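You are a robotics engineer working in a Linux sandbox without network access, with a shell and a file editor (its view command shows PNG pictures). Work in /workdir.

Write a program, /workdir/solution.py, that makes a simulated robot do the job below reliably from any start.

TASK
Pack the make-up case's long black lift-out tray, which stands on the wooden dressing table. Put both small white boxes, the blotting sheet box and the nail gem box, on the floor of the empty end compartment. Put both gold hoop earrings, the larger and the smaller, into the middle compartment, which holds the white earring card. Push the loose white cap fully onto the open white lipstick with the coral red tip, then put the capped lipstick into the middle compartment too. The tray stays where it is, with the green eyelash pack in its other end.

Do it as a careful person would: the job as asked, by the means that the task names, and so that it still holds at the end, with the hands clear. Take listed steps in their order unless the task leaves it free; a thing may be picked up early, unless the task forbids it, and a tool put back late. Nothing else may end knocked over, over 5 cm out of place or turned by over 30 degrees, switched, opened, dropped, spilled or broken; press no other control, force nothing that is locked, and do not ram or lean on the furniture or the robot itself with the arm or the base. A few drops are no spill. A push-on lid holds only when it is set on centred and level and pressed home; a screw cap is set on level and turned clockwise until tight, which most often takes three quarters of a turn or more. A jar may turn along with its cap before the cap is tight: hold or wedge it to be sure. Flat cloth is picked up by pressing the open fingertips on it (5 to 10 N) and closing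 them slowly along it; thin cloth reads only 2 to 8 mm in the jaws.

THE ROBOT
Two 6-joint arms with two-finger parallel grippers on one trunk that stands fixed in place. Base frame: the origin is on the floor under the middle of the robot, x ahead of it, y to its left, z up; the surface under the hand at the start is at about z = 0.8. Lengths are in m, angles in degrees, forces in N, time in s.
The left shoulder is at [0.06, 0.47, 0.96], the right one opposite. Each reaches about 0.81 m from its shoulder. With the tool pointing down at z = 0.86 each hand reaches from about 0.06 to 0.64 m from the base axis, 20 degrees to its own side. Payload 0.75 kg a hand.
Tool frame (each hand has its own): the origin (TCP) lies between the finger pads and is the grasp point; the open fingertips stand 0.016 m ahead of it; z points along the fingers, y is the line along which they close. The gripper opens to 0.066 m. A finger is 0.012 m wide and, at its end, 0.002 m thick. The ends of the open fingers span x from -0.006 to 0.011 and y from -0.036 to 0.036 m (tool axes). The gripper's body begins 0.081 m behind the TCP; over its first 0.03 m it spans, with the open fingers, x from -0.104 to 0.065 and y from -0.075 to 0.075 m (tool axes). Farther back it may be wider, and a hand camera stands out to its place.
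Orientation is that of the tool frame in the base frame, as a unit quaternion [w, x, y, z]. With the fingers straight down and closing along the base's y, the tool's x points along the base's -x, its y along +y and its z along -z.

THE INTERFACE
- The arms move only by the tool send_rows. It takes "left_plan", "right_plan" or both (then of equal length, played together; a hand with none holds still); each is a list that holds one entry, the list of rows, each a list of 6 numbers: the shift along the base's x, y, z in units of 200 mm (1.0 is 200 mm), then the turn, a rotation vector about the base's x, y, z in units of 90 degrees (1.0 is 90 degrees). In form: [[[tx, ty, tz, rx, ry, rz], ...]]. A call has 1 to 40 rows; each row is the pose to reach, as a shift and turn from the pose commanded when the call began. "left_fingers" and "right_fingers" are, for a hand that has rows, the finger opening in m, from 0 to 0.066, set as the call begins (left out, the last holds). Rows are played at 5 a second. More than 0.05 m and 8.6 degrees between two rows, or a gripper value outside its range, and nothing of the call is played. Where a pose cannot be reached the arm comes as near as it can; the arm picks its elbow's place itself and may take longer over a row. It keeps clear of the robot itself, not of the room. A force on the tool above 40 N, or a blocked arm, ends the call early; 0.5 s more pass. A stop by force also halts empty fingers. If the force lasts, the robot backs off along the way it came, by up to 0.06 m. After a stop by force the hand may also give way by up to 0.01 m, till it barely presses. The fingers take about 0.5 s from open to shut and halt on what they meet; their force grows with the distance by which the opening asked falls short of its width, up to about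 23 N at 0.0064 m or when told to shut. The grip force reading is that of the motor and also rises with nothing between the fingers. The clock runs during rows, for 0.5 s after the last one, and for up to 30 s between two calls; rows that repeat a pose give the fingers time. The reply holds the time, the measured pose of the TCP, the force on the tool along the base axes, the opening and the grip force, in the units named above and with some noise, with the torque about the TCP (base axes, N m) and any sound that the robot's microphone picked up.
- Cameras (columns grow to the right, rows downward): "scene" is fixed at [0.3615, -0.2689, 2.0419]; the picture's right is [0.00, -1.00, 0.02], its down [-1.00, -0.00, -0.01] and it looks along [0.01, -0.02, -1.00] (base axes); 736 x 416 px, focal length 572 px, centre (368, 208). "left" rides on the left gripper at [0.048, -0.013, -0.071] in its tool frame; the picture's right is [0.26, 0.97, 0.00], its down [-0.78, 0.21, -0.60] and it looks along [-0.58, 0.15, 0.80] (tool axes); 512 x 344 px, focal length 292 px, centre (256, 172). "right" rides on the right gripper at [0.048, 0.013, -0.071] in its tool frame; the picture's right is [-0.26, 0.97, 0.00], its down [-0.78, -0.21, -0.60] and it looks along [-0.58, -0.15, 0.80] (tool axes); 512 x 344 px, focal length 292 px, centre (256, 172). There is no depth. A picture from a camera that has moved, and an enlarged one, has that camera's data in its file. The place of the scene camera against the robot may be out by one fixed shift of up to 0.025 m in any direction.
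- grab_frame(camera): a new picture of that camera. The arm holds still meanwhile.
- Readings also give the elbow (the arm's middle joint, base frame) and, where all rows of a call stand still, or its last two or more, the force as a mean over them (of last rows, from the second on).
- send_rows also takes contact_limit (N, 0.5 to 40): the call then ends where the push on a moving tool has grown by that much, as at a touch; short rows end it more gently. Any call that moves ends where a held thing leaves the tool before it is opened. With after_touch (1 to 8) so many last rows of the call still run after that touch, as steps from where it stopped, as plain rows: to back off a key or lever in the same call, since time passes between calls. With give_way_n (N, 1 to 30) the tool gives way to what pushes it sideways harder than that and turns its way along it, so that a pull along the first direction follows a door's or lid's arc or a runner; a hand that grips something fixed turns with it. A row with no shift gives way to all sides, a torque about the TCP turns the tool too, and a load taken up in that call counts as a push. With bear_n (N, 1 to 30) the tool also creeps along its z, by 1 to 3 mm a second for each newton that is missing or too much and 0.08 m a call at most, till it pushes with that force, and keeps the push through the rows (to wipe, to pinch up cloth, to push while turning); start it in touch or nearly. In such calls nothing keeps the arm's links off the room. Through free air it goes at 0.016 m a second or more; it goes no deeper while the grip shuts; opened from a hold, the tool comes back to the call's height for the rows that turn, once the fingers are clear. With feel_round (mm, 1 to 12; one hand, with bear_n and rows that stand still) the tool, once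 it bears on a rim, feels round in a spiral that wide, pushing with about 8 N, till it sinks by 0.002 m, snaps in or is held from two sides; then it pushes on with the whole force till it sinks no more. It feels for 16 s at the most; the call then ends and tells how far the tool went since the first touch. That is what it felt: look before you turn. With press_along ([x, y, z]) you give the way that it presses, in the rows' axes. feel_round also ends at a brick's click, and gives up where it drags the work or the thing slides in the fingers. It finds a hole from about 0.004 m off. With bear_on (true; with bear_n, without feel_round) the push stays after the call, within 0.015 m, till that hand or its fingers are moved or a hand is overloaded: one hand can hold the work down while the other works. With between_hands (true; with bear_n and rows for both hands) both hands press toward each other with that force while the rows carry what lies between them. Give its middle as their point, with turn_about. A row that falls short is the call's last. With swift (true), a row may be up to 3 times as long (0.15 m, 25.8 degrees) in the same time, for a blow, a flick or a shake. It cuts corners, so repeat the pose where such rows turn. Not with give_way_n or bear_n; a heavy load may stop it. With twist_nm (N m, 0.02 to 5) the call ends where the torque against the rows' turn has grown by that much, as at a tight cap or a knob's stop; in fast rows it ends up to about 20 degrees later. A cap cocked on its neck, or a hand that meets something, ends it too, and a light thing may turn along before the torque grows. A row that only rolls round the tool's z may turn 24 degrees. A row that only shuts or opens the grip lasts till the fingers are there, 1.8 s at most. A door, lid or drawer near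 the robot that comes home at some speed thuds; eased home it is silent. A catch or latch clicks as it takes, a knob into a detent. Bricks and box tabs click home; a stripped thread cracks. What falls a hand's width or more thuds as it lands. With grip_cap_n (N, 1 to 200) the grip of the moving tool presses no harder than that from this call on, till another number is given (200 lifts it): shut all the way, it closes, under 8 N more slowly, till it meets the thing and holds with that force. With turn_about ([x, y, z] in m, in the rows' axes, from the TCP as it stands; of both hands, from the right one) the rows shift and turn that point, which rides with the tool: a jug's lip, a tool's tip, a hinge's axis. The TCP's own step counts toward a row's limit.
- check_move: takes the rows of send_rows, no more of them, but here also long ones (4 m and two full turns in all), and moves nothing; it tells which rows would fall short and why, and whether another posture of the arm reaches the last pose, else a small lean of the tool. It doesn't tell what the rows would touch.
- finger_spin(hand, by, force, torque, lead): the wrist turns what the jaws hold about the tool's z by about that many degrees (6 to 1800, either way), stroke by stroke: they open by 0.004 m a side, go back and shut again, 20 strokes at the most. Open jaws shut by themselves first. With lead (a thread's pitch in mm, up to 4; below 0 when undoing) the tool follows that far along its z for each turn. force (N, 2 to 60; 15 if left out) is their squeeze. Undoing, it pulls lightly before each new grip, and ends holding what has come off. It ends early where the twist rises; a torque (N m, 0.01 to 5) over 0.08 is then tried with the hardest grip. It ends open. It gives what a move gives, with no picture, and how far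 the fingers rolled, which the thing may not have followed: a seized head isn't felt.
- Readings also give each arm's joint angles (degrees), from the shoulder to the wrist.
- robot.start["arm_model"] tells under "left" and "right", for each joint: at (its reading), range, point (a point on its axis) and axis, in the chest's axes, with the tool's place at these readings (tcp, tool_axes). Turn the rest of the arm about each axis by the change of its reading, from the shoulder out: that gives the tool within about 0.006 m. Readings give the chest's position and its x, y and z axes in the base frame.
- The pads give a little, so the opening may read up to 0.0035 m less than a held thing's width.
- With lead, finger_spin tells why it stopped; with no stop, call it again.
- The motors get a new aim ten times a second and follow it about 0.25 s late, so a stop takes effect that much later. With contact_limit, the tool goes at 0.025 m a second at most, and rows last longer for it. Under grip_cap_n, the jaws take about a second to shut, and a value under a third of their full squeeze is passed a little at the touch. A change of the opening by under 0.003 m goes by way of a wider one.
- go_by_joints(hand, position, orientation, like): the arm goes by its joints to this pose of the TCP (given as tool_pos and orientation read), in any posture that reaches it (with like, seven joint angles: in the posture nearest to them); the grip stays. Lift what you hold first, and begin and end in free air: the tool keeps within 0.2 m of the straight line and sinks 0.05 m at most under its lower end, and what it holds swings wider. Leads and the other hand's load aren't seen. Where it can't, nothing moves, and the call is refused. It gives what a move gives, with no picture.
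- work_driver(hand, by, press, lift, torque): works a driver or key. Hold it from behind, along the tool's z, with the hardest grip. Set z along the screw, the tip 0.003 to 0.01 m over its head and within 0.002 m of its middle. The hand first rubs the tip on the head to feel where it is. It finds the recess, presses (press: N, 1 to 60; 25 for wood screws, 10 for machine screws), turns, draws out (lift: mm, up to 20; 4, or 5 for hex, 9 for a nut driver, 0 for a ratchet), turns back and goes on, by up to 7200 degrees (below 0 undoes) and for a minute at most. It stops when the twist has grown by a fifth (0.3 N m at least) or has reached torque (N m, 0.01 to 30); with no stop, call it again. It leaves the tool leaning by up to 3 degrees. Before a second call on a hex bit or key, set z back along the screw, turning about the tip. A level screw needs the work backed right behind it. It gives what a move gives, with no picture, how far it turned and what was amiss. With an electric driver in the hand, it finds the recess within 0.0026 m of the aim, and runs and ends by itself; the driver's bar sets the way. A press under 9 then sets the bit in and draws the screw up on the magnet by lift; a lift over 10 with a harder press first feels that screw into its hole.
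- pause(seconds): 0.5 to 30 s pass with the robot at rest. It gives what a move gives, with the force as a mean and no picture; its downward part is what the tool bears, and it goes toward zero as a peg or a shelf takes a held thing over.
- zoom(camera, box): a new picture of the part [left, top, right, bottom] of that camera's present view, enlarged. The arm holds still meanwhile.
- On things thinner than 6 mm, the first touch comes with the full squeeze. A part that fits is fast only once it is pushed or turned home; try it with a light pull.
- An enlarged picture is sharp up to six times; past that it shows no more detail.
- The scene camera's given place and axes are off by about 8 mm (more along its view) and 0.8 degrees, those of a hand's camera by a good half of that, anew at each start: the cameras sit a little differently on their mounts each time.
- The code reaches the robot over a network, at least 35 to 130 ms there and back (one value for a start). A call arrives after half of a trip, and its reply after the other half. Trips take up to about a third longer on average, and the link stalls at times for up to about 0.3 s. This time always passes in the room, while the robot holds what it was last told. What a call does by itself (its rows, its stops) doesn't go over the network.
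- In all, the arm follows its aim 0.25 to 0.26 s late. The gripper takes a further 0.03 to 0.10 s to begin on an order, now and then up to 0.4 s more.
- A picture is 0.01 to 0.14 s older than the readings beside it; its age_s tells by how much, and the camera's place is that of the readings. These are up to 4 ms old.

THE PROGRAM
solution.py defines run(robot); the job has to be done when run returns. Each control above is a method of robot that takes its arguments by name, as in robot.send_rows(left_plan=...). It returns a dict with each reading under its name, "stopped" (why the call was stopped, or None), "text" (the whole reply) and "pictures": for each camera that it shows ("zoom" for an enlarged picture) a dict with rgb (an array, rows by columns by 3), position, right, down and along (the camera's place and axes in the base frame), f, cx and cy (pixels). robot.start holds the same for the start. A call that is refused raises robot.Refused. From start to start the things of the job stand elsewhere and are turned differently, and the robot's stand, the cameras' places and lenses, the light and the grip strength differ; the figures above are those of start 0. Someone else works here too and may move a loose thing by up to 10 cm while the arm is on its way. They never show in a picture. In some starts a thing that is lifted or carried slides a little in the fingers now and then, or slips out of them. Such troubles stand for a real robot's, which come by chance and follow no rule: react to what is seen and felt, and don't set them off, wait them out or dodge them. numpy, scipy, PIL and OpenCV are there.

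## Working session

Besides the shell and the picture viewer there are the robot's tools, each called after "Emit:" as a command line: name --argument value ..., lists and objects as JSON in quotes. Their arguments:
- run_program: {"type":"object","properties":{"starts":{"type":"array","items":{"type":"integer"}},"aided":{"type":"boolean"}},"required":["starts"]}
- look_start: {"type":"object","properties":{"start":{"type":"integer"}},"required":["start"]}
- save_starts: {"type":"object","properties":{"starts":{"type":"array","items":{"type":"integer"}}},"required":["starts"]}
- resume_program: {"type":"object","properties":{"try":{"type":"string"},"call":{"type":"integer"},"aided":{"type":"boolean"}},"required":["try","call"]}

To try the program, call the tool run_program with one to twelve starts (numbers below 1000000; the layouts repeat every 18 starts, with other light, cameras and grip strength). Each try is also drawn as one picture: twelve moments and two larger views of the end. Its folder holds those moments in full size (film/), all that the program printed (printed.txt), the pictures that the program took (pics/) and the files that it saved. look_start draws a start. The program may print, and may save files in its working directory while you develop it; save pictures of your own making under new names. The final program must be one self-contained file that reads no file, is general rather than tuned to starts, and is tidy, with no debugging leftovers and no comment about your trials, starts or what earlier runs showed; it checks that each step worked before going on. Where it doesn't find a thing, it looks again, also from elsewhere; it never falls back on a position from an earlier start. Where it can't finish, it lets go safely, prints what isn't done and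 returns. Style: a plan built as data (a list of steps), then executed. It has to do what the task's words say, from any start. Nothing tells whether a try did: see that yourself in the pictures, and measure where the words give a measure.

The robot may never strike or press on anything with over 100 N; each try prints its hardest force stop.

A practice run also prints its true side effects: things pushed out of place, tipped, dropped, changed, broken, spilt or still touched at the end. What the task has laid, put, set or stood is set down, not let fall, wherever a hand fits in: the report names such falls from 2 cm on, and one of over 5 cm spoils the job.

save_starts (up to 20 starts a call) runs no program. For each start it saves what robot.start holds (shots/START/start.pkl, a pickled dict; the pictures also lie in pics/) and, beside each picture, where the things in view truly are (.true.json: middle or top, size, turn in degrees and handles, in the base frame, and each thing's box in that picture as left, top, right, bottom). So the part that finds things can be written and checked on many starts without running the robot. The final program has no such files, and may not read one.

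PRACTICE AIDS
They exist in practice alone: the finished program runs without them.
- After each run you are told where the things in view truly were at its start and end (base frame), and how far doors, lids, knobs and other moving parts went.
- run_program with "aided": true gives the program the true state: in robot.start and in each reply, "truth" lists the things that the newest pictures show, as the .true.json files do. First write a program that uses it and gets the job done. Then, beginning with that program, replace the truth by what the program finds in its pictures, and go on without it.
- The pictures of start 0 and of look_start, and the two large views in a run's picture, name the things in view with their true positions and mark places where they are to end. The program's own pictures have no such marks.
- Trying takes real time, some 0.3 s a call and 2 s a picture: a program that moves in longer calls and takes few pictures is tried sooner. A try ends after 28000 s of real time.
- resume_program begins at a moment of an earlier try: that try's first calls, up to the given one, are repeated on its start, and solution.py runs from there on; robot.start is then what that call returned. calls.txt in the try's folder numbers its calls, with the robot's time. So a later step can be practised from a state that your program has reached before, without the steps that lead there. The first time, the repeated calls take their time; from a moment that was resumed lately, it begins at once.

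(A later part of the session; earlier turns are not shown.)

View /workdir/runs/011_start0/film.png

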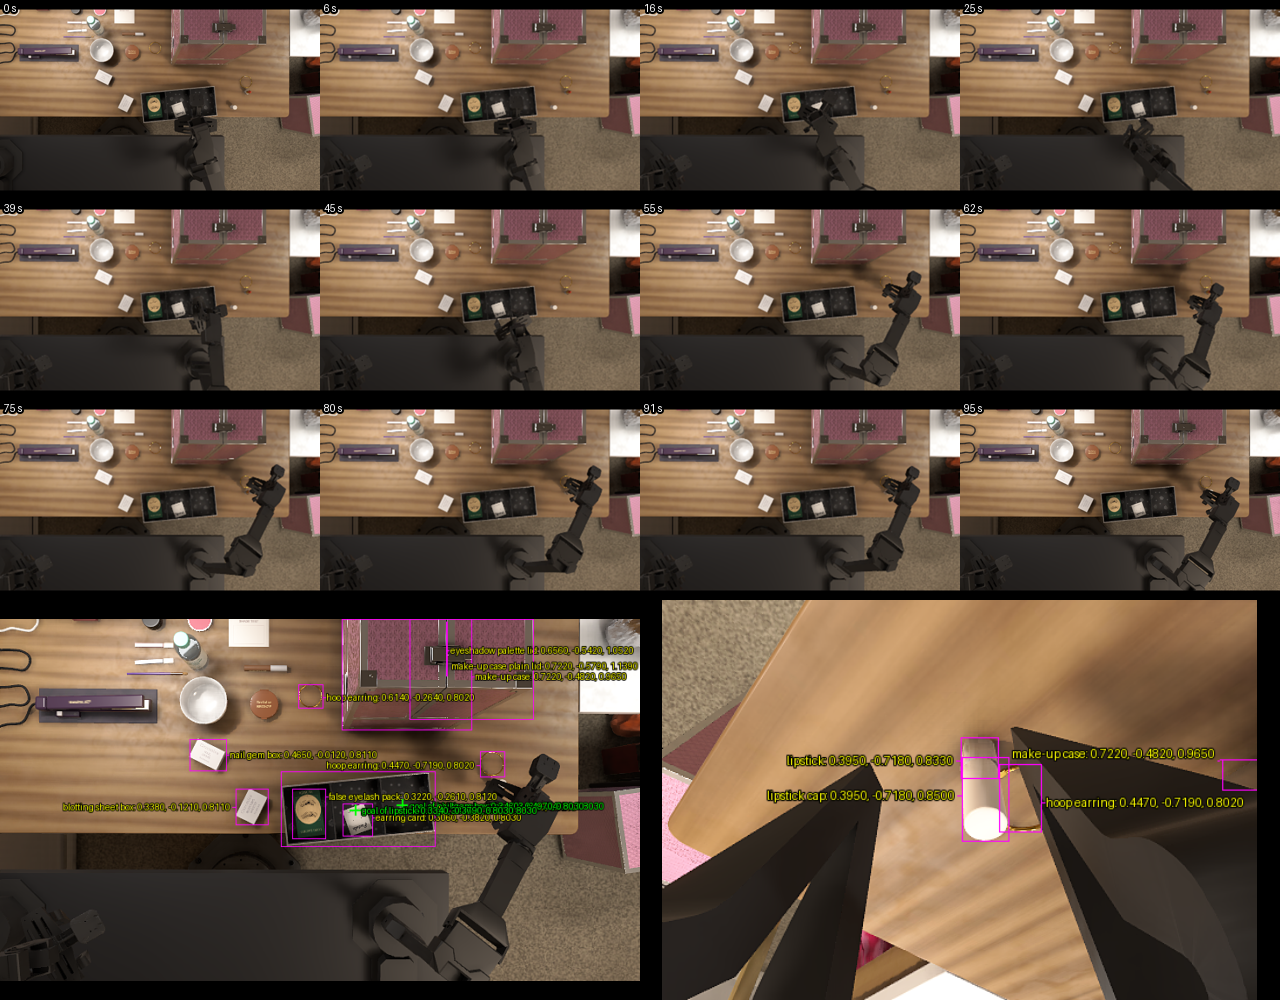

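```bash
cd /workdir/dev; wc -l *.py build.sh; cat build.sh; cat p1_kin.py
```

```text
    31 base0.py
    65 cal0.py
    39 cal1.py
    16 fake.py
    18 fric0.py
     8 fric1.py
    25 fric2.py
    64 gather.py
    55 hook.py
    15 hook0.py
    51 off.py
   269 p1_kin.py
   250 p2_arm.py
   308 p3_see.py
   313 p4_world.py
    20 t_cal2.py
    20 t_cal3.py
    12 t_cal4.py
    32 t_cal5.py
    25 t_dim.py
    53 t_fing.py
    16 t_fing2.py
    35 t_plan0.py
    13 t_scene.py
    22 t_see0.py
    25 t_w1.py
    13 truth.py
    17 v.py
    38 x_cap.py
     3 build.sh
  1871 total
#!/bin/bash
# build.sh [extra parts...]
cd /workdir/dev; cat p1_kin.py p2_arm.py p3_see.py p4_world.py $(ls p5_job.py 2>/dev/null) "$@" > ../solution.py; python -m py_compile ../solution.py && wc -l ../solution.py
"""Pack the make-up tray: two boxes, two hoop earrings and the capped lipstick.

The arms' readings are off by some millimetres and degrees, so each arm first calibrates
itself on its own fingertips and on the tray's rim. Things are found by fitting their known
shapes to the pictures, and each step is checked by eye before the next one begins.

Lengths are in m and angles in radians, unless a name or a comment says otherwise. A pose is
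a 4 x 4 matrix. The pose of a hand has the tool's axes and lies between the fingertips.
"""
import functools
import itertools
from dataclasses import dataclass, field

import cv2
import numpy as np
from scipy import ndimage
from scipy.optimize import differential_evolution
from scipy.spatial.transform import Rotation

DEG = np.pi / 180

# ----------------------------------------------------------------------------- measures

TABLE = 0.8
TRAY_OUTER = np.array([0.356, 0.143])
TRAY_INNER = np.array([0.347, 0.134])
TRAY_HEIGHT = 0.052
FLOOR = TABLE + 0.003
TRIM_HEIGHT = 0.005
COMPARTMENT = np.array([0.108, 0.134])
COMPARTMENT_PITCH = 0.119
CASE = np.array([0.38, 0.278, 0.455])
CASE_FRAME = 0.022
CARD = np.array([0.056, 0.066, 0.001])
BOX = np.array([0.074, 0.05, 0.022])
HOOP_RADIUS, HOOP_WIRE = 0.0286, 0.0026
CAP_RADIUS, CAP_HEIGHT = 0.0106, 0.0466
BASE_RADIUS, BASE_HEIGHT = 0.0106, 0.0265
SLEEVE_RADIUS, SLEEVE_TOP = 0.0075, 0.0457
BULLET_RADIUS, BULLET_SHOULDER, BULLET_TOP = 0.0059, 0.0583, 0.067
CAPPED_HEIGHT = BASE_HEIGHT + CAP_HEIGHT

OPEN = 0.066
TIP = np.array([0.0025, 0.0, 0.016])     # the middle of the fingertips, in the tool frame
FINGER_WIDTH, FINGER_END = 0.012, 0.0015
FINGER_FLARE, FINGER_TAPER = 0.36, 0.42  # growth of half width and thickness with the length


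class Trouble(Exception):
    """A step did not go as planned."""


# ----------------------------------------------------------------------------- poses

def turn(axis, angle):
    """Poses turned about the axis 0, 1 or 2."""
    angle = np.asarray(angle, float)
    pose = np.tile(np.eye(4), angle.shape + (1, 1))
    i, j = (axis + 1) % 3, (axis + 2) % 3
    pose[..., i, i] = pose[..., j, j] = np.cos(angle)
    pose[..., j, i], pose[..., i, j] = np.sin(angle), -np.sin(angle)
    return pose


def shift(x=0.0, y=0.0, z=0.0):
    """Poses that are only shifted."""
    offset = np.stack(np.broadcast_arrays(x, y, z), -1)
    pose = np.tile(np.eye(4), offset.shape[:-1] + (1, 1))
    pose[..., :3, 3] = offset
    return pose


def twist(motion):
    """Poses for shifts followed by rotation vectors."""
    motion = np.array(motion, float)
    pose = shift(*np.moveaxis(motion[..., :3], -1, 0))
    pose[..., :3, :3] = Rotation.from_rotvec(motion[..., 3:]).as_matrix()
    return pose


def inverse(pose):
    return np.linalg.inv(pose)


def transform(pose, points):
    return points @ np.swapaxes(pose[..., :3, :3], -1, -2) + pose[..., None, :3, 3]


def place_of(pose):
    return pose[..., :3, 3]


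def yaw_of(pose):
    return np.arctan2(pose[1, 0], pose[0, 0])


def difference(a, b):
    """The shifts and rotation vectors that lead from pose a to poses b, in the base's axes."""
    spin = Rotation.from_matrix(b[..., :3, :3] @ a[:3, :3].T).as_rotvec()
    return np.concatenate([place_of(b) - place_of(a), spin], -1)


def untwist(pose):
    return difference(np.eye(4), pose)


def lean_of(pose):
    """The angle between the z axis and the vertical line."""
    return np.arccos(np.minimum(np.abs(pose[..., 2, 2]), 1))


def products(*batches):
    """All products of one pose from each batch."""
    poses = np.eye(4)[None]
    for batch in batches:
        poses = (poses[:, None] @ np.reshape(batch, (1, -1, 4, 4))).reshape(-1, 4, 4)
    return poses


def grid(*values):
    """All combinations of the values, as one flat array for each."""
    return [v.ravel() for v in np.meshgrid(*values, indexing="ij")]


def norm(vectors):
    return np.linalg.norm(vectors, axis=-1)


DOWN = turn(1, np.pi)
YAWS = turn(2, np.arange(24) * 15 * DEG)


# ----------------------------------------------------------------------------- arm geometry

class Chain:
    """Waist, shoulder, elbow, forearm roll, wrist pitch and wrist roll of one arm."""

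    LOW = np.array([-120, -65, 20, -75, 15, -165]) * DEG
    HIGH = np.array([120, 76, 150, 75, 120, 165]) * DEG

    def __init__(self, model, chest):
        points = np.array(model["point"])
        self.shoulder = points[1] + chest
        self.upper = norm(points[3] - points[1])
        self.fore = norm(points[5] - points[3])
        self.to_tip = shift(*TIP) @ shift(z=norm(np.array(model["tcp"]) - points[5]))

    def frames(self, q):
        """The poses of shoulder, elbow, wrist and hand."""
        shoulder = shift(*self.shoulder) @ turn(2, q[..., 0]) @ turn(1, q[..., 1])
        elbow = shoulder @ shift(z=self.upper) @ turn(1, q[..., 2]) @ turn(2, q[..., 3])
        wrist = elbow @ shift(z=self.fore) @ turn(1, q[..., 4])
        return shoulder, elbow, wrist, wrist @ turn(2, q[..., 5]) @ self.to_tip

    def pose(self, q):
        return self.frames(q)[-1]

    def joints(self, pose):
        """The joint angles for poses of the hand; a pose too far away gives a straight arm."""
        x, y, z = np.moveaxis(place_of(pose @ inverse(self.to_tip)) - self.shoulder, -1, 0)
        out = np.hypot(x, y)
        cosine = (out**2 + z**2 - self.upper**2 - self.fore**2) / (2 * self.upper * self.fore)
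        elbow = np.arccos(np.clip(cosine, -1, 1))
        shoulder = np.arctan2(out, z) - np.arctan2(self.fore * np.sin(elbow),
                                                   self.upper + self.fore * np.cos(elbow))
        waist = np.arctan2(y, x)
        rest = turn(1, -shoulder - elbow) @ turn(2, -waist) @ pose
        return np.stack([waist, shoulder, elbow,
                         np.arctan2(rest[..., 1, 2], rest[..., 0, 2]),
                         np.arccos(np.clip(rest[..., 2, 2], -1, 1)),
                         np.arctan2(rest[..., 2, 1], -rest[..., 2, 0])], -1)

    def allows(self, q):
        return np.all((q > self.LOW) & (q < self.HIGH), axis=-1)

    def load(self, q):
        """The torque of the arm's own weight on each joint, as a share of its usual largest."""
        shoulder, elbow, wrist, hand = self.frames(q)
        hand_mass = transform(hand, np.array([[-0.02, 0, -0.13]]))[0]
        fore_mass = (place_of(elbow) + place_of(wrist)) / 2

        def torque(frame, axis, mass):
            return -np.cross(frame[:3, axis], mass - place_of(frame))[2]

        return np.array([0.0,
                         (torque(shoulder, 1, hand_mass) + torque(shoulder, 1, fore_mass)) / 0.9,
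                         (torque(elbow @ turn(2, -q[3]), 1, (hand_mass + fore_mass) / 2)) / 0.25,
                         torque(elbow, 2, hand_mass) / 0.05,
                         torque(wrist, 1, hand_mass) / 0.05,
                         torque(wrist, 2, hand_mass) / 0.02])


def finger_outline(opening, side, lengths):
    """The four edges of a finger, at these lengths from its end, in the hand's frame."""
    d = np.asarray(lengths)[:, None]
    half_width = np.minimum(FINGER_WIDTH / 2 + FINGER_FLARE * d, 0.032)
    thickness = np.minimum(FINGER_END + FINGER_TAPER * d, 0.026)
    x = half_width * [1, 1, -1, -1]
    y = side * (opening / 2 + thickness * [1, 0, 0, 1] + 0.09 * d * [0, 1, 1, 0])
    return np.stack(np.broadcast_arrays(x, y, -d), -1).reshape(-1, 3)


def hand_spheres(opening):
    """Centres and radii that cover the fingers, their rail, the cameras and the wrist."""
    lengths = np.r_[np.arange(0, 0.066, 0.005), 0.075, 0.09]
    parts = [(finger_outline(opening, side, lengths), 0.0) for side in (1, -1)]
    parts += [
        (np.stack(grid([-0.018, 0.013], np.linspace(-0.063, 0.063, 7), [-0.105]), -1), 0.017),
        (np.stack(grid([0.05], [-0.013, 0.013], [-0.1]), -1), 0.016),
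        (np.stack(grid([-0.097, -0.06], [-0.01, 0.01], [-0.13]), -1), 0.028),
        (np.stack(grid([-0.005], [0.0], [-0.15, -0.18, -0.215]), -1), 0.042),
    ]
    return (np.concatenate([centres for centres, _ in parts]),
            np.concatenate([np.full(len(centres), radius) for centres, radius in parts]))


@dataclass
class Block:
    """An obstacle: a cuboid round a pose, and the distance that is wanted from it."""
    pose: np.ndarray
    size: np.ndarray
    berth: float

    def distance(self, points):
        outside = np.abs((points - place_of(self.pose)) @ self.pose[:3, :3]) - self.size / 2
        return norm(np.maximum(outside, 0)) + np.minimum(outside.max(-1), 0)

    def cuts(self, eye, points):
        """Whether the block lies between the eye and each point."""
        eye, points = ((p - place_of(self.pose)) @ self.pose[:3, :3] for p in (eye, points))
        shares = [(side * self.size / 2 - eye) / (points - eye + 1e-12) for side in (1, -1)]
        enter, leave = np.minimum(*shares).max(-1), np.maximum(*shares).min(-1)
        return (enter < leave) & (enter < 0.99) & (leave > 0)


def room(chain, q, opening, blocks, cargo=None):
    """For each posture, the least distance from the blocks, as a share of the wanted one."""
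    _, elbow, wrist, hand = chain.frames(q)
    centres, radii = hand_spheres(opening)
    if cargo is not None:
        centres, radii = np.r_[centres, cargo], np.r_[radii, np.zeros(len(cargo))]
    shares = np.linspace(0, 0.85, 6)[:, None]
    forearm = place_of(elbow)[:, None] * (1 - shares) + place_of(wrist)[:, None] * shares
    points = np.concatenate([transform(hand, centres), forearm], 1)
    radii = np.r_[radii, np.full(len(shares), 0.035)]
    least = np.where(radii > 0, (points[..., 2] - radii - TABLE) / 0.02, np.inf).min(1)
    for block in blocks:
        near = block.distance(place_of(hand)) < (0.55 if block.size[2] > 0.1 else 0.17)
        if near.any():
            gap = (block.distance(points[near]) - radii).min(1)
            least[near] = np.minimum(least[near], gap / block.berth)
    return least


def strain(chain, poses, opening, blocks, lift=0.0, cargo=None):
    """How awkward it is to come down by `lift` to each pose; infinite where it can't be done."""
    q, above = chain.joints(poses), chain.joints(shift(z=lift) @ poses)
    cost = np.full(len(poses), np.inf)
    usable = chain.allows(q) & chain.allows(above) & (np.abs(q - above).max(-1) < 1.0)
    if usable.any():
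        q, above = q[usable], above[usable]
        free = room(chain, q, opening, blocks, cargo)
        cost[usable] = (np.where(free < 0.3, np.inf, 6 * np.maximum(1 - free, 0) ** 2)
                        + (lean_of(poses[usable]) / (25 * DEG)) ** 2
                        + (np.maximum(38 * DEG - above[:, 2], 0) / (14 * DEG)) ** 2
                        + (np.maximum(35 * DEG - q[:, 4], 0) / (15 * DEG)) ** 2
                        + (q[:, 3] / (70 * DEG)) ** 2
                        + 0.3 * (q[:, 5] / (150 * DEG)) ** 2)
    return cost
```

```bash
cd /workdir/dev; cat p2_arm.py
```

```text
# ----------------------------------------------------------------------------- estimation

class Filter:
    """A Kalman filter whose state has named parts: arms, the scene camera and things.

    A measurement is a pose that was fitted with the prediction and its doubt as the prior.
    `predict` gives that prediction from the parts with the given names.
    """

    def __init__(self):
        self.parts, self.state, self.covariance = {}, np.zeros(0), np.zeros((0, 0))

    def __getitem__(self, name):
        return self.state[self.parts[name]]

    def restart(self, name, deviations, values=0.0):
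        if name not in self.parts:
            self.parts[name] = len(self.state) + np.arange(len(deviations))
            self.state = np.pad(self.state, (0, len(deviations)))
            self.covariance = np.pad(self.covariance, (0, len(deviations)))
        part = self.parts[name]
        self.state[part], self.covariance[part], self.covariance[:, part] = values, 0, 0
        self.loosen(name, deviations)

    def loosen(self, name, deviations):
        self.covariance[self.parts[name], self.parts[name]] += np.square(deviations)

    def slope(self, predict, names):
        """How the predicted pose moves, in its own axes, with each number of the state."""
        back, slope = inverse(predict()), np.zeros((6, len(self.state)))
        for index in np.concatenate([self.parts[name] for name in names]):
            self.state[index] += 1e-5
            slope[:, index] = untwist(back @ predict()) / 1e-5
            self.state[index] -= 1e-5
        return slope

    def doubt(self, predict, names, noise):
        slope = self.slope(predict, names)
        return slope @ self.covariance @ slope.T + noise

    def update(self, predict, names, noise, pose, covariance):
        before = self.state
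        for _ in range(3):
            slope = self.slope(predict, names)
            gain = self.covariance @ slope.T @ inverse(slope @ self.covariance @ slope.T + noise)
            surprise = untwist(inverse(predict()) @ pose) + slope @ (self.state - before)
            self.state = before + gain @ surprise
        keep = np.eye(len(before)) - gain @ slope
        self.covariance = keep @ self.covariance @ keep.T + gain @ (noise + covariance) @ gain.T


# ----------------------------------------------------------------------------- moving

class Arm:
    """One arm. Poses are true ones; postures are the joint angles as they are read.

    Its errors are an offset and a sag for each joint, a height, and its camera's shift and turn.
    Friction lets each joint trail its aim by up to its play; its slack is the share of that
    by which it trails now. The aims allow for it, and the play is learnt as joints turn back.
    """

    ERRORS = np.r_[np.full(6, 1.8 * DEG), np.full(6, 0.5 * DEG), 0.002,
                   np.full(3, 0.005), np.full(3, 0.5 * DEG)]
    PLAY = np.array([0.18, 0.1, 0.42, 0.25, 0.25, 0.18]) * DEG
    PLAY_BY_LOAD = np.array([0, 1.1, 0, 0, 0, 0]) * DEG
    SAG_BY_LOAD = np.array([0, 1.4, 0, 0, 0, 0]) * DEG
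    STILL = np.array([0.02, 0.04, 0.04, 0.06, 0.06, 0.15]) * DEG
    ROW_UNITS = np.array([0.2, 0.2, 0.2, 90 * DEG, 90 * DEG, 90 * DEG])
    ROW_SHIFT, ROW_TURN = 0.047, 8.2 * DEG

    def __init__(self, robot, side, estimate):
        self.robot, self.side, self.estimate = robot, side, estimate
        estimate.restart(side, self.ERRORS)
        self.chain = Chain(robot.start["arm_model"][side], np.array(robot.start["chest position"]))
        self.friction, self.slack = np.ones(6), np.zeros(6)
        self.read(robot.start)
        self.first_picture = robot.start["pictures"][side]
        self.given_mount = inverse(self.chain.pose(self.q)) @ camera_pose(self.first_picture)
        self.calibrated = False
        self.held, self.hold = None, None

    def read(self, reply):
        tool = shift(*reply[self.side + "_tool_pos"])
        tool[:3, :3] = Rotation.from_quat(np.roll(reply[self.side + "_orientation"], -1)).as_matrix()
        self.q = self.chain.joints(tool @ shift(*TIP))
        self.opening = reply[self.side + "_opening"]
        self.reply = reply

    def pose(self, q=None):
        q = self.q if q is None else q
        errors = self.estimate[self.side]
        bent = q + errors[:6] + errors[6:12] * self.chain.load(q)
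        return shift(z=errors[12]) @ self.chain.pose(bent)

    def posture(self, pose):
        errors = self.estimate[self.side]
        q = self.chain.joints(shift(z=-errors[12]) @ pose) - errors[:6]
        return q - errors[6:12] * self.chain.load(q)

    def mount(self):
        """The camera's pose in the hand."""
        return self.given_mount @ twist(self.estimate[self.side][13:])

    def send(self, rows, **options):
        options[self.side + "_plan"] = [(np.array(rows) / self.ROW_UNITS).tolist()]
        self.read(self.robot.send_rows(**options))

    def set_fingers(self, opening):
        before = self.q
        self.send(np.zeros((1, 6)), **{self.side + "_fingers": float(opening)})
        self.slack = np.clip(self.slack - (self.q - before) / self.play(before), -1, 1)

    def play(self, q):
        return self.friction * (self.PLAY + self.PLAY_BY_LOAD * np.abs(self.chain.load(q)))

    def aim(self, q, slack):
        return q + slack * self.play(q) - self.SAG_BY_LOAD * self.chain.load(q)

    def stations(self, postures):
        """The postures without their slightest changes, each with the slack that it leaves."""
        stations = [(self.q, self.slack)]
        for posture in postures:
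            q, slack = stations[-1]
            moving = np.abs(posture - q) > self.STILL
            stations.append((np.where(moving, posture, q),
                             np.where(moving, np.sign(posture - q), slack)))
        return stations

    def paced(self, motions, pace):
        """Rows along the motions that begin and end gently."""
        motions = np.r_[np.zeros((1, 6)), motions]
        steps = np.diff(motions, axis=0)
        lengths = np.maximum(norm(steps[:, :3]) / self.ROW_SHIFT, norm(steps[:, 3:]) / self.ROW_TURN)
        way = np.r_[0, np.cumsum(lengths + 1e-9)]
        shares = np.r_[0.5, np.ones(max(0, int(np.ceil(way[-1] / pace - 1.25)))), 0.5, 0.25]
        marks = np.cumsum(shares) / shares.sum() * way[-1]
        return np.stack([np.interp(marks, way, column) for column in motions.T], -1)

    def learn_play(self, before, q, slack):
        pushed, short = q != before, (q - self.q) / self.play(q)
        if np.abs(q - before).max() < 5 * DEG:
            turned_back = pushed & (self.slack * slack < 0)
            self.friction = np.clip(self.friction * (1 + 0.15 * turned_back * short * slack), 0.7, 1.7)
            stuck = pushed & ((self.q - before) * slack < 0.3 * np.abs(q - before))
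            slack = np.where(pushed, np.where(stuck, 0.85, 1) * slack, np.clip(slack + short, -1, 1))
        self.slack = slack

    def follow(self, postures, pace=1.0, **options):
        """Move through the postures. Gives the reason if the robot stopped on the way."""
        while len(postures):
            before, stations = self.q, self.stations(postures)
            tools = self.chain.pose(np.array([self.aim(*s) for s in stations])) @ shift(*-TIP)
            motions = difference(tools[0], tools[1:])
            count = max(1, np.logical_and.accumulate(norm(motions[:, 3:]) < 150 * DEG).sum())
            while len(rows := self.paced(motions[:count], pace)) > 40:
                count, pace = (count * 3 // 4, pace) if count > 1 else (1, pace * 1.3)
            self.send(rows, **options)
            if self.reply["stopped"]:
                self.slack = np.zeros(6)
                return self.reply["stopped"]
            self.learn_play(before, *stations[count])
            postures = postures[count:]
        return None

    def line(self, start, end, spacing=0.02):
        """Postures that lead the fingertips straight from one posture to another."""
        ends = place_of(self.chain.pose(np.array([start, end])))
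        count = 1 + int(max(norm(ends[1] - ends[0]) / spacing, np.abs(end - start).max() / 0.15))
        poses = self.chain.pose(np.linspace(start, end, count + 1)[1:])
        poses[:, :3, 3] = np.linspace(*ends, count + 1)[1:]
        return self.chain.joints(poses)

    def slide(self, pose, pace=0.5, **options):
        """Go straight to a pose nearby. Gives the reason if the robot stopped on the way."""
        postures = self.line(self.q, self.posture(pose), 0.005)
        if np.abs(np.diff(np.r_[[self.q], postures], axis=0)).max() > 0.5:
            raise Trouble("the wrist would have to swing round")
        return self.follow(postures, pace, **options)

    def settle(self, pose, within=0.001, height_within=0.002, rounds=5):
        """Correct the hand's miss of a pose till it is small, with as few joints as will do."""
        for _ in range(rounds):
            miss = difference(self.pose(), pose)
            if abs(miss[2]) > height_within or norm(miss[:2]) > 0.003 or norm(miss[3:]) > 1.2 * DEG:
                reason = self.slide(pose)
            elif norm(miss[:2]) > within:
                wrist = np.eye(6)[3:5]
                slopes = place_of(self.chain.pose(self.q + 1e-4 * wrist) - self.chain.pose(self.q))
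                turns = np.linalg.lstsq(slopes[:, :2].T / 1e-4, miss[:2], rcond=0.2)[0]
                reason = self.follow([self.q + 0.9 * turns @ wrist])
            else:
                return
            if reason:
                raise Trouble(reason)

    def retreats(self, q):
        """Postures with the hand drawn up, back and aside from a posture."""
        pose, waist = self.chain.pose(q), shift(*self.chain.shoulder)
        reach = place_of(pose)[:2] - self.chain.shoulder[:2]
        back = -np.outer([0, 0.07, 0.15, 0.25], reach / norm(reach))
        rise = max(0.0, TABLE + 0.14 - pose[2, 3])
        swings = waist @ turn(2, np.array([0, -14, 14]) * DEG) @ inverse(waist)
        postures = self.chain.joints(products(swings, shift(*back.T, rise), pose))
        return [q] + list(postures[self.chain.allows(postures)])

    def route(self, goal, blocks, cargo):
        """The shortest of many ways to a posture that keeps clear of the blocks."""
        @functools.cache
        def leg(start, end):
            postures = self.line(np.array(start), np.array(end))
            smooth = np.abs(np.diff(np.r_[[start], postures], axis=0)).max() < 0.4
            free = room(self.chain, postures, self.opening, blocks, cargo).min()
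            return postures, free if smooth else -np.inf

        wanted = min(1, room(self.chain, np.array([self.q, goal]), self.opening, blocks, cargo).min())
        ways = [np.array([self.q, first, last, goal])
                for first in self.retreats(self.q) for last in self.retreats(goal)]
        best, most = None, min(0.3, wanted - 0.1)
        for way in sorted(ways, key=lambda way: norm(np.diff(way, axis=0)).sum()):
            legs = [leg(tuple(a), tuple(b)) for a, b in zip(way, way[1:]) if (a != b).any()]
            free = min(free for _, free in legs)
            if free > most:
                best, most = np.concatenate([postures for postures, _ in legs]), free
            if most > wanted - 0.05:
                break
        if best is None:
            raise Trouble("there is no free way for the arm")
        return best

    def travel(self, pose, blocks):
        cargo = transform(self.hold, self.held.shape.vertices) if self.held else None
        if reason := self.follow(self.route(self.posture(pose), blocks, cargo)):
            raise Trouble(reason)


def camera_pose(data):
    """The pose that is given with a picture."""
    pose = shift(*data["position"])
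    axes = np.stack([data["right"], data["down"], data["along"]], 1)
    pose[:3, :3] = Rotation.from_matrix(axes).as_matrix()
    return pose


def shot(robot, camera, box=None):
    """The data of a new picture, or of the enlarged part of one."""
    if box is None:
        return robot.grab_frame(camera=camera)["pictures"][camera]
    return robot.zoom(camera=camera, box=[int(round(edge)) for edge in box])["pictures"]["zoom"]
```

```bash
cd /workdir/dev; cat p3_see.py
```

```text
# ----------------------------------------------------------------------------- shapes

def rectangle(size, z, count=1):
    """Points round a rectangle, `count` on each side."""
    corners = np.array([[1, 1], [-1, 1], [-1, -1], [1, -1], [1, 1]]) * np.array(size[:2]) / 2
    points = np.concatenate([np.linspace(a, b, count, endpoint=False)
                             for a, b in zip(corners, corners[1:])])
    return np.c_[points, np.full(len(points), z)]


def circle(radius, z, count=32):
    angles = np.arange(count) * 2 * np.pi / count
    return np.c_[radius * np.cos(angles), radius * np.sin(angles), np.full(count, z)]


def lathe(*profile):
    """The vertices of a round body from its radii and heights."""
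    return np.concatenate([circle(radius, z) for radius, z in profile])


def across_rectangle(size, z, gap, count):
    """Pairs of points just inside and just outside a rectangle."""
    middles = rectangle(size, z, 2 * count)[1::2]
    outward = np.where(np.isclose(np.abs(middles), np.r_[size[:2], np.inf] / 2), np.sign(middles), 0)
    return np.stack([middles - gap * outward, middles + gap * outward], 1)


# A colour holds weights for the logarithms of red, green and blue. Their sum is at least one
# higher on the thing than beside it, whatever the light and the camera's cast.
DARK = np.array([0, -0.5, -2.0])
BLACK = np.array([-2.0, -0.5, 0])
BRIGHT = np.array([0, 0, 6.0])
PALE = np.array([-4.0, 0, 6.0])
GOLD = np.array([2.0, 2.0, -4.0])
CORAL = np.array([4.0, -4.0, 0])
PINK = np.array([4.0, -8.0, 4.0])


@dataclass
class Shape:
    """How a thing looks. Its origin is the middle of its foot.

    In each row of the probes the first point has the colour and the others lack it. The solids
    are convex, each with its colour, and the later ones hide the earlier ones. The step and the
    yaws are those of a search, and the slop is how far the outline may be from the solids'.
    """
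    colour: np.ndarray
    probes: np.ndarray
    solids: list
    step: float
    yaws: np.ndarray = field(default_factory=lambda: np.zeros(1))
    slop: float = 0.0002

    @property
    def vertices(self):
        return np.concatenate([vertices for vertices, _ in self.solids])

    @property
    def size(self):
        return np.abs(self.vertices).max(0) * [2, 2, 1]


def finger_body(opening, side, lengths):
    """A finger's four edges as the hand camera sees them, at these lengths from its end."""
    end = np.array([[-0.0047, 0.0016], [-0.0047, 0], [0.0053, 0], [0.0053, 0.0016]])
    growth = np.array([[-0.34, 0.42], [-0.34, 0.08], [0.2, 0.08], [0.2, 0.42]])
    return np.concatenate([np.c_[(end + d * growth + [0, opening / 2]) * [1, side], np.full(4, 0.0005 - d)]
                           for d in lengths])


def fingers_shape(opening):
    pairs = []
    for side, gap in itertools.product((1, -1), (0.0015, 0.004, 0.008)):
        for length, corner, outward in [(0.001, 1, [0, -side, 1]), (0.001, 2, [0, -side, 1])] + [
                (d, *way) for d in (0.001, 0.008, 0.02) for way in ((1, [-1, 0, 0]), (2, [0, -side, 0]))]:
            ring = finger_body(opening, side, [length])
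            pairs += [(ring[corner] + depth * (ring.mean(0) - ring[corner]),
                       ring[corner] + gap * np.array(outward)) for depth in (0.2, 1)]
    solids = [(finger_body(opening, side, [0, 0.03]), BLACK) for side in (1, -1)]
    return Shape(BLACK, np.array(pairs), solids, 0.003)


HALF_TURN = np.arange(18) * 10 * DEG
TRAY_SHAPE = Shape(
    DARK, np.concatenate([across_rectangle(TRAY_INNER, TRAY_HEIGHT, gap, 5)
                          for gap in (0.003, 0.007, 0.014)]),
    [(rectangle(TRAY_INNER, TRAY_HEIGHT - TRIM_HEIGHT / 3, 12), DARK)],
    0.01, np.arange(36) * 5 * DEG, slop=0.0015)
CARD_SHAPE = Shape(
    BRIGHT / 3, np.concatenate([across_rectangle(CARD, CARD[2], gap, 4) for gap in (0.002, 0.005)]),
    [(rectangle(CARD, CARD[2], 3), BRIGHT / 3)], 0.003, HALF_TURN)
BOX_SHAPE = Shape(
    BRIGHT / 2, across_rectangle(BOX, BOX[2], 0.004, 4),
    [(np.r_[rectangle(BOX, 0), rectangle(BOX, BOX[2])], PALE), (rectangle(BOX, BOX[2]), BRIGHT)],
    0.004, HALF_TURN)
HOOP_SHAPE = Shape(
    GOLD, np.stack([circle(HOOP_RADIUS + gap, HOOP_WIRE / 2, 24) for gap in (0, -0.0045, 0.0045)], 1),
    [(circle(HOOP_RADIUS + side * HOOP_WIRE / 2, HOOP_WIRE / 2), side * GOLD) for side in (1, -1)],
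    0.0018, slop=0.0006)
CAP_SHAPE = Shape(
    BRIGHT / 2, np.stack([circle(CAP_RADIUS + gap, CAP_HEIGHT, 16) for gap in (-0.003, 0.003)], 1),
    [(lathe((CAP_RADIUS, 0), (CAP_RADIUS, CAP_HEIGHT)), PALE), (circle(CAP_RADIUS, CAP_HEIGHT), BRIGHT)],
    0.002)
LIPSTICK_SHAPE = Shape(
    CORAL, np.stack([circle(radius, 0.056, 12) for radius in (0.0025, 0.011)], 1),
    [(lathe((SLEEVE_RADIUS, BASE_HEIGHT), (SLEEVE_RADIUS, SLEEVE_TOP)), GOLD),
     (lathe((BULLET_RADIUS, SLEEVE_TOP), (BULLET_RADIUS, BULLET_SHOULDER), (0.002, BULLET_TOP)), CORAL)],
    0.002)
CAPPED_SHAPE = Shape(
    CAP_SHAPE.colour, CAP_SHAPE.probes + [0, 0, BASE_HEIGHT],
    [(lathe((BASE_RADIUS, 0), (CAP_RADIUS, CAPPED_HEIGHT)), PALE), (circle(CAP_RADIUS, CAPPED_HEIGHT), BRIGHT)],
    0.002, slop=0.0004)


# ----------------------------------------------------------------------------- pictures

@dataclass
class Sighting:
    """A fitted pose, with the shares of the outline that were in view and that matched."""
    pose: np.ndarray
    covariance: np.ndarray
    in_view: float
    matched: float

    @property
    def quality(self):
        return self.matched * min(1.0, self.in_view / 0.5)


class Picture:
    """A picture in which shapes are sought.

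    `locate` gives its camera's pose as now known, and the doubt is that of the camera's height.
    """

    random = np.random.default_rng(0)

    def __init__(self, camera, data, locate, doubt=0.015):
        self.camera, self.locate, self.doubt = camera, locate, doubt
        self.rgb = cv2.GaussianBlur(data["rgb"].astype(np.float32), (0, 0), 0.6)
        self.focal, self.centre = data["f"], np.array([data["cx"], data["cy"]]) - 0.5
        self.size = np.array(self.rgb.shape[1::-1])
        self.hidden = np.zeros(self.rgb.shape[:2], np.uint8)
        self.blocks = []

    def pixels(self, points):
        """Where points in the camera's frame appear."""
        return self.centre + self.focal * points[..., :2] / np.maximum(points[..., 2:], 1e-3)

    def seen_from(self, poses):
        return inverse(self.locate()) @ poses

    def hide(self, pose, vertices):
        """Ignore what lies behind a convex body."""
        points = transform(self.seen_from(pose), vertices)
        hull = cv2.convexHull(self.pixels(points[points[:, 2] > 0.005]).round().astype(np.int32))
        cv2.fillConvexPoly(self.hidden, hull, 1)
        cv2.polylines(self.hidden, [hull], True, 1, int(self.focal / 45))

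    def sample(self, image, pixels):
        """The image's values at the pixels; not a number where nothing is seen."""
        image = image.astype(np.float32)
        image[self.hidden > 0] = np.nan
        where = np.clip(pixels, -9, 9999).astype(np.float32).reshape(len(pixels), -1, 2)
        values = cv2.remap(image, where, None, cv2.INTER_LINEAR, borderValue=(np.nan,) * 4)
        return values.reshape(pixels.shape[:-1] + image.shape[2:])

    def tint(self, colour):
        return np.log(self.rgb + 10) @ colour

    def shows(self, points, cameras=None):
        """Whether points are in plain view, from this camera's pose or from each of others."""
        cameras = self.locate()[None] if cameras is None else cameras
        shown = self.sample(self.hidden, self.pixels(transform(inverse(cameras), points))) == 0
        for block in self.blocks:
            shown &= ~block.cuts(place_of(cameras)[:, None], points)
        return shown

    def scores(self, shape, poses):
        """For each pose, the share of the shape's probes that see what they should."""
        tint, probes, scores = self.tint(shape.colour), shape.probes.astype(np.float32), []
        for batch in np.array_split(self.seen_from(poses).astype(np.float32), 1 + len(poses) // 4000):
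            pixels = self.pixels(transform(batch, probes.reshape(-1, 3)))
            values = self.sample(tint, pixels).reshape(len(batch), *probes.shape[:2])
            contrast = np.nan_to_num(values[..., 0] - values[..., 1:].max(-1))
            scores.append(np.clip(contrast, -0.3, 1).mean(1))
        return np.concatenate(scores)

    def scan(self, shape, low, high, z=TABLE, count=4):
        """The likeliest upright poses of a shape between two corners, well apart."""
        x, y = grid(*(np.arange(a, b, shape.step) for a, b in zip(low, high)))
        middle = np.c_[x, y, np.full(len(x), z + shape.probes[..., 2].mean())]
        pixels = self.pixels(transform(inverse(self.locate()), middle))
        keep = np.all(np.abs(pixels - self.size / 2) < self.size / 2, -1)
        if not keep.any():
            return []
        places = shift(x[keep], y[keep], z)
        scores = np.array([self.scores(shape, places @ turn(2, yaw)) for yaw in shape.yaws])
        yaws, scores, poses = shape.yaws[scores.argmax(0)], scores.max(0), []
        while len(poses) < count and scores.max() > 0.15:
            best = scores.argmax()
            poses.append(places[best] @ turn(2, yaws[best]))
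            scores[norm(place_of(places) - place_of(places[best])) < 6 * shape.step] = 0
        return poses

    def home_in(self, shape, pose, spread):
        """The pose that suits the probes best; the spread's columns are its likely errors."""
        best = np.zeros((1, spread.shape[1]))
        for scale, kept in ((1.4, 20), (0.6, 10), (0.3, 5), (0.15, 2), (0.07, 1)):
            steps = scale * self.random.standard_normal((1500 // len(best), *best.shape))
            tries = np.concatenate([best, *(best + steps)])
            scores = self.scores(shape, pose @ twist(tries @ spread.T))
            best = tries[np.argsort(0.004 * norm(tries) ** 2 - scores)[:kept]]
        return best[0]

    def outline(self, shape, pose):
        """Points on the shape's outline, with their outward normals in the picture and colours."""
        parts, local = [], self.seen_from(pose)
        for vertices, colour in shape.solids:
            vertices = vertices[transform(local, vertices)[:, 2] > 0.02]
            if len(vertices) < 3:
                continue
            corners = self.pixels(transform(local, vertices)).astype(np.float32)
            order = cv2.convexHull(corners, returnPoints=False)[:, 0]
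            corners, loop = corners[order], vertices[np.r_[order, order[0]]]
            normals = (np.roll(corners, -1, 0) - corners)[:, ::-1] * [1, -1]
            normals /= norm(normals)[:, None] + 1e-9
            for index, (points, *rest) in enumerate(parts):
                offsets = self.pixels(transform(local, points))[:, None] - corners
                clear = (offsets * normals).sum(-1).max(-1) > 1.5
                parts[index] = [column[clear] for column in (points, *rest)]
            way = np.r_[0, np.cumsum(norm(np.diff(loop, axis=0)))]
            marks = np.arange(shape.step / 4, way[-1], shape.step / 2)
            points = np.stack([np.interp(marks, way, column) for column in loop.T], -1)
            parts.append([points, normals[np.searchsorted(way, marks) - 1],
                          np.tile(colour, (len(points), 1))])
        return [np.concatenate(column) for column in zip(*parts)] or [np.zeros((0, n)) for n in (3, 2, 3)]

    def edges(self, pixels, normals, colours, reach):
        """The best edge along each normal, whether it could be looked for, and whether it is there."""
        steps = np.arange(-int(2 * reach) - 5, int(2 * reach) + 6) / 2
        profiles = self.sample(self.rgb, pixels[:, None] + steps[:, None] * normals[:, None])
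        in_view = ~np.isnan(profiles[:, np.abs(steps) <= 2]).any((1, 2))
        tints = (np.log(profiles + 10) * colours[:, None]).sum(-1)
        drops = np.nan_to_num(tints[:, 2:-8] - tints[:, 8:-2])
        best = (np.tanh(drops / 3) * (1 - 0.4 * (steps[5:-5] / reach) ** 2)).argmax(1)
        rows, near = np.arange(len(best))[:, None], best[:, None] + np.arange(1, 9)
        steepness = np.nan_to_num(norm(np.diff(profiles, axis=1))[rows, near]) ** 3 + 1e-9
        offsets = ((steps[near] + 0.25) * steepness).sum(1) / steepness.sum(1)
        return pixels + offsets[:, None] * normals, in_view, in_view & (drops[rows[:, 0], best] > 0.6)

    def fit(self, shape, pose, spread, guess=None):
        """Fit the shape's outline to the picture's edges, with the pose and spread as the prior."""
        size, local = spread.shape[1], self.seen_from(pose)
        x = np.zeros(size) if guess is None else guess
        nudges = np.r_[np.zeros((1, size)), 1e-3 * np.eye(size)]
        step = shape.step * self.focal / norm(place_of(local))
        for reach in np.maximum(step * np.array([1.3, 0.7, 0.3]), [3, 2.5, 2]):
            now = pose @ twist(spread @ x)
            points, normals, colours = self.outline(shape, now)
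            if not len(points):
                return Sighting(now, spread @ spread.T, 0.0, 0.0)
            pixels = self.pixels(transform(self.seen_from(now), points))
            edges, in_view, found = self.edges(pixels, normals, colours, reach)
            for block in self.blocks:
                in_view &= ~block.cuts(place_of(self.locate()), transform(now, points))
            for _ in range(4):
                moved = self.pixels(transform(local @ twist((x + nudges) @ spread.T), points))
                misses = ((moved - edges) * normals).sum(-1)
                slopes = (misses[1:] - misses[0]) / 1e-3
                weights = (found & in_view) / (1 + (3 * misses[0] / reach) ** 2)
                stiffness = (slopes * weights) @ slopes.T + np.eye(size)
                x = x - np.linalg.solve(stiffness, (slopes * weights) @ misses[0] + x)
        matched = found & in_view & (np.abs(misses[0]) < max(1.0, 0.6 * reach))
        return Sighting(pose @ twist(spread @ x), spread @ inverse(stiffness) @ spread.T,
                        in_view.mean(), matched.sum() / max(1, in_view.sum()))

    def track(self, shape, pose, spread):
        """Find a shape that is known to be near a pose."""
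        return self.fit(shape, pose, spread, self.home_in(shape, pose, spread))

    def find(self, shape, low, high, z=TABLE):
        """Sightings of an upright shape between two corners, the best first."""
        aside, tilt = 2 * shape.step + self.doubt, 2 * self.doubt
        spread = np.diag([aside, aside, self.doubt, tilt, tilt, 0.2 * (len(shape.yaws) > 1)])
        sightings = [self.fit(shape, pose, spread) for pose in self.scan(shape, low, high, z)]
        return sorted(sightings, key=lambda sighting: -sighting.quality)

    def find_case(self):
        """The middle of the case whose silhouette best covers what is pink, and how well it does."""
        pixels = np.stack(grid(*(np.arange(2, size, 4) for size in self.size)), -1)
        tint = self.sample(cv2.GaussianBlur(self.tint(PINK), (0, 0), 1.5), pixels)
        pink = np.nan_to_num(np.clip(2 * (tint - np.nanmedian(tint) - 0.6), -1, 1))
        camera = self.locate()
        ends = transform(camera, np.c_[(pixels - self.centre) / self.focal, np.ones(len(pixels))] * 3)

        def middle(x, y, yaw):
            return shift(x, y, TABLE + CASE[2] / 2) @ turn(2, yaw)

        def covered(values):
            return pink[Block(middle(*values), CASE - CASE_FRAME, 0).cuts(place_of(camera), ends)]

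        best = differential_evolution(lambda values: -covered(values).sum(),
                                      [(0.55, 0.9), (-0.7, 0.7), (-0.3, 0.3)],
                                      popsize=10, tol=0.002, polish=False, seed=self.random)
        return middle(*best.x), np.mean(covered(best.x))
```

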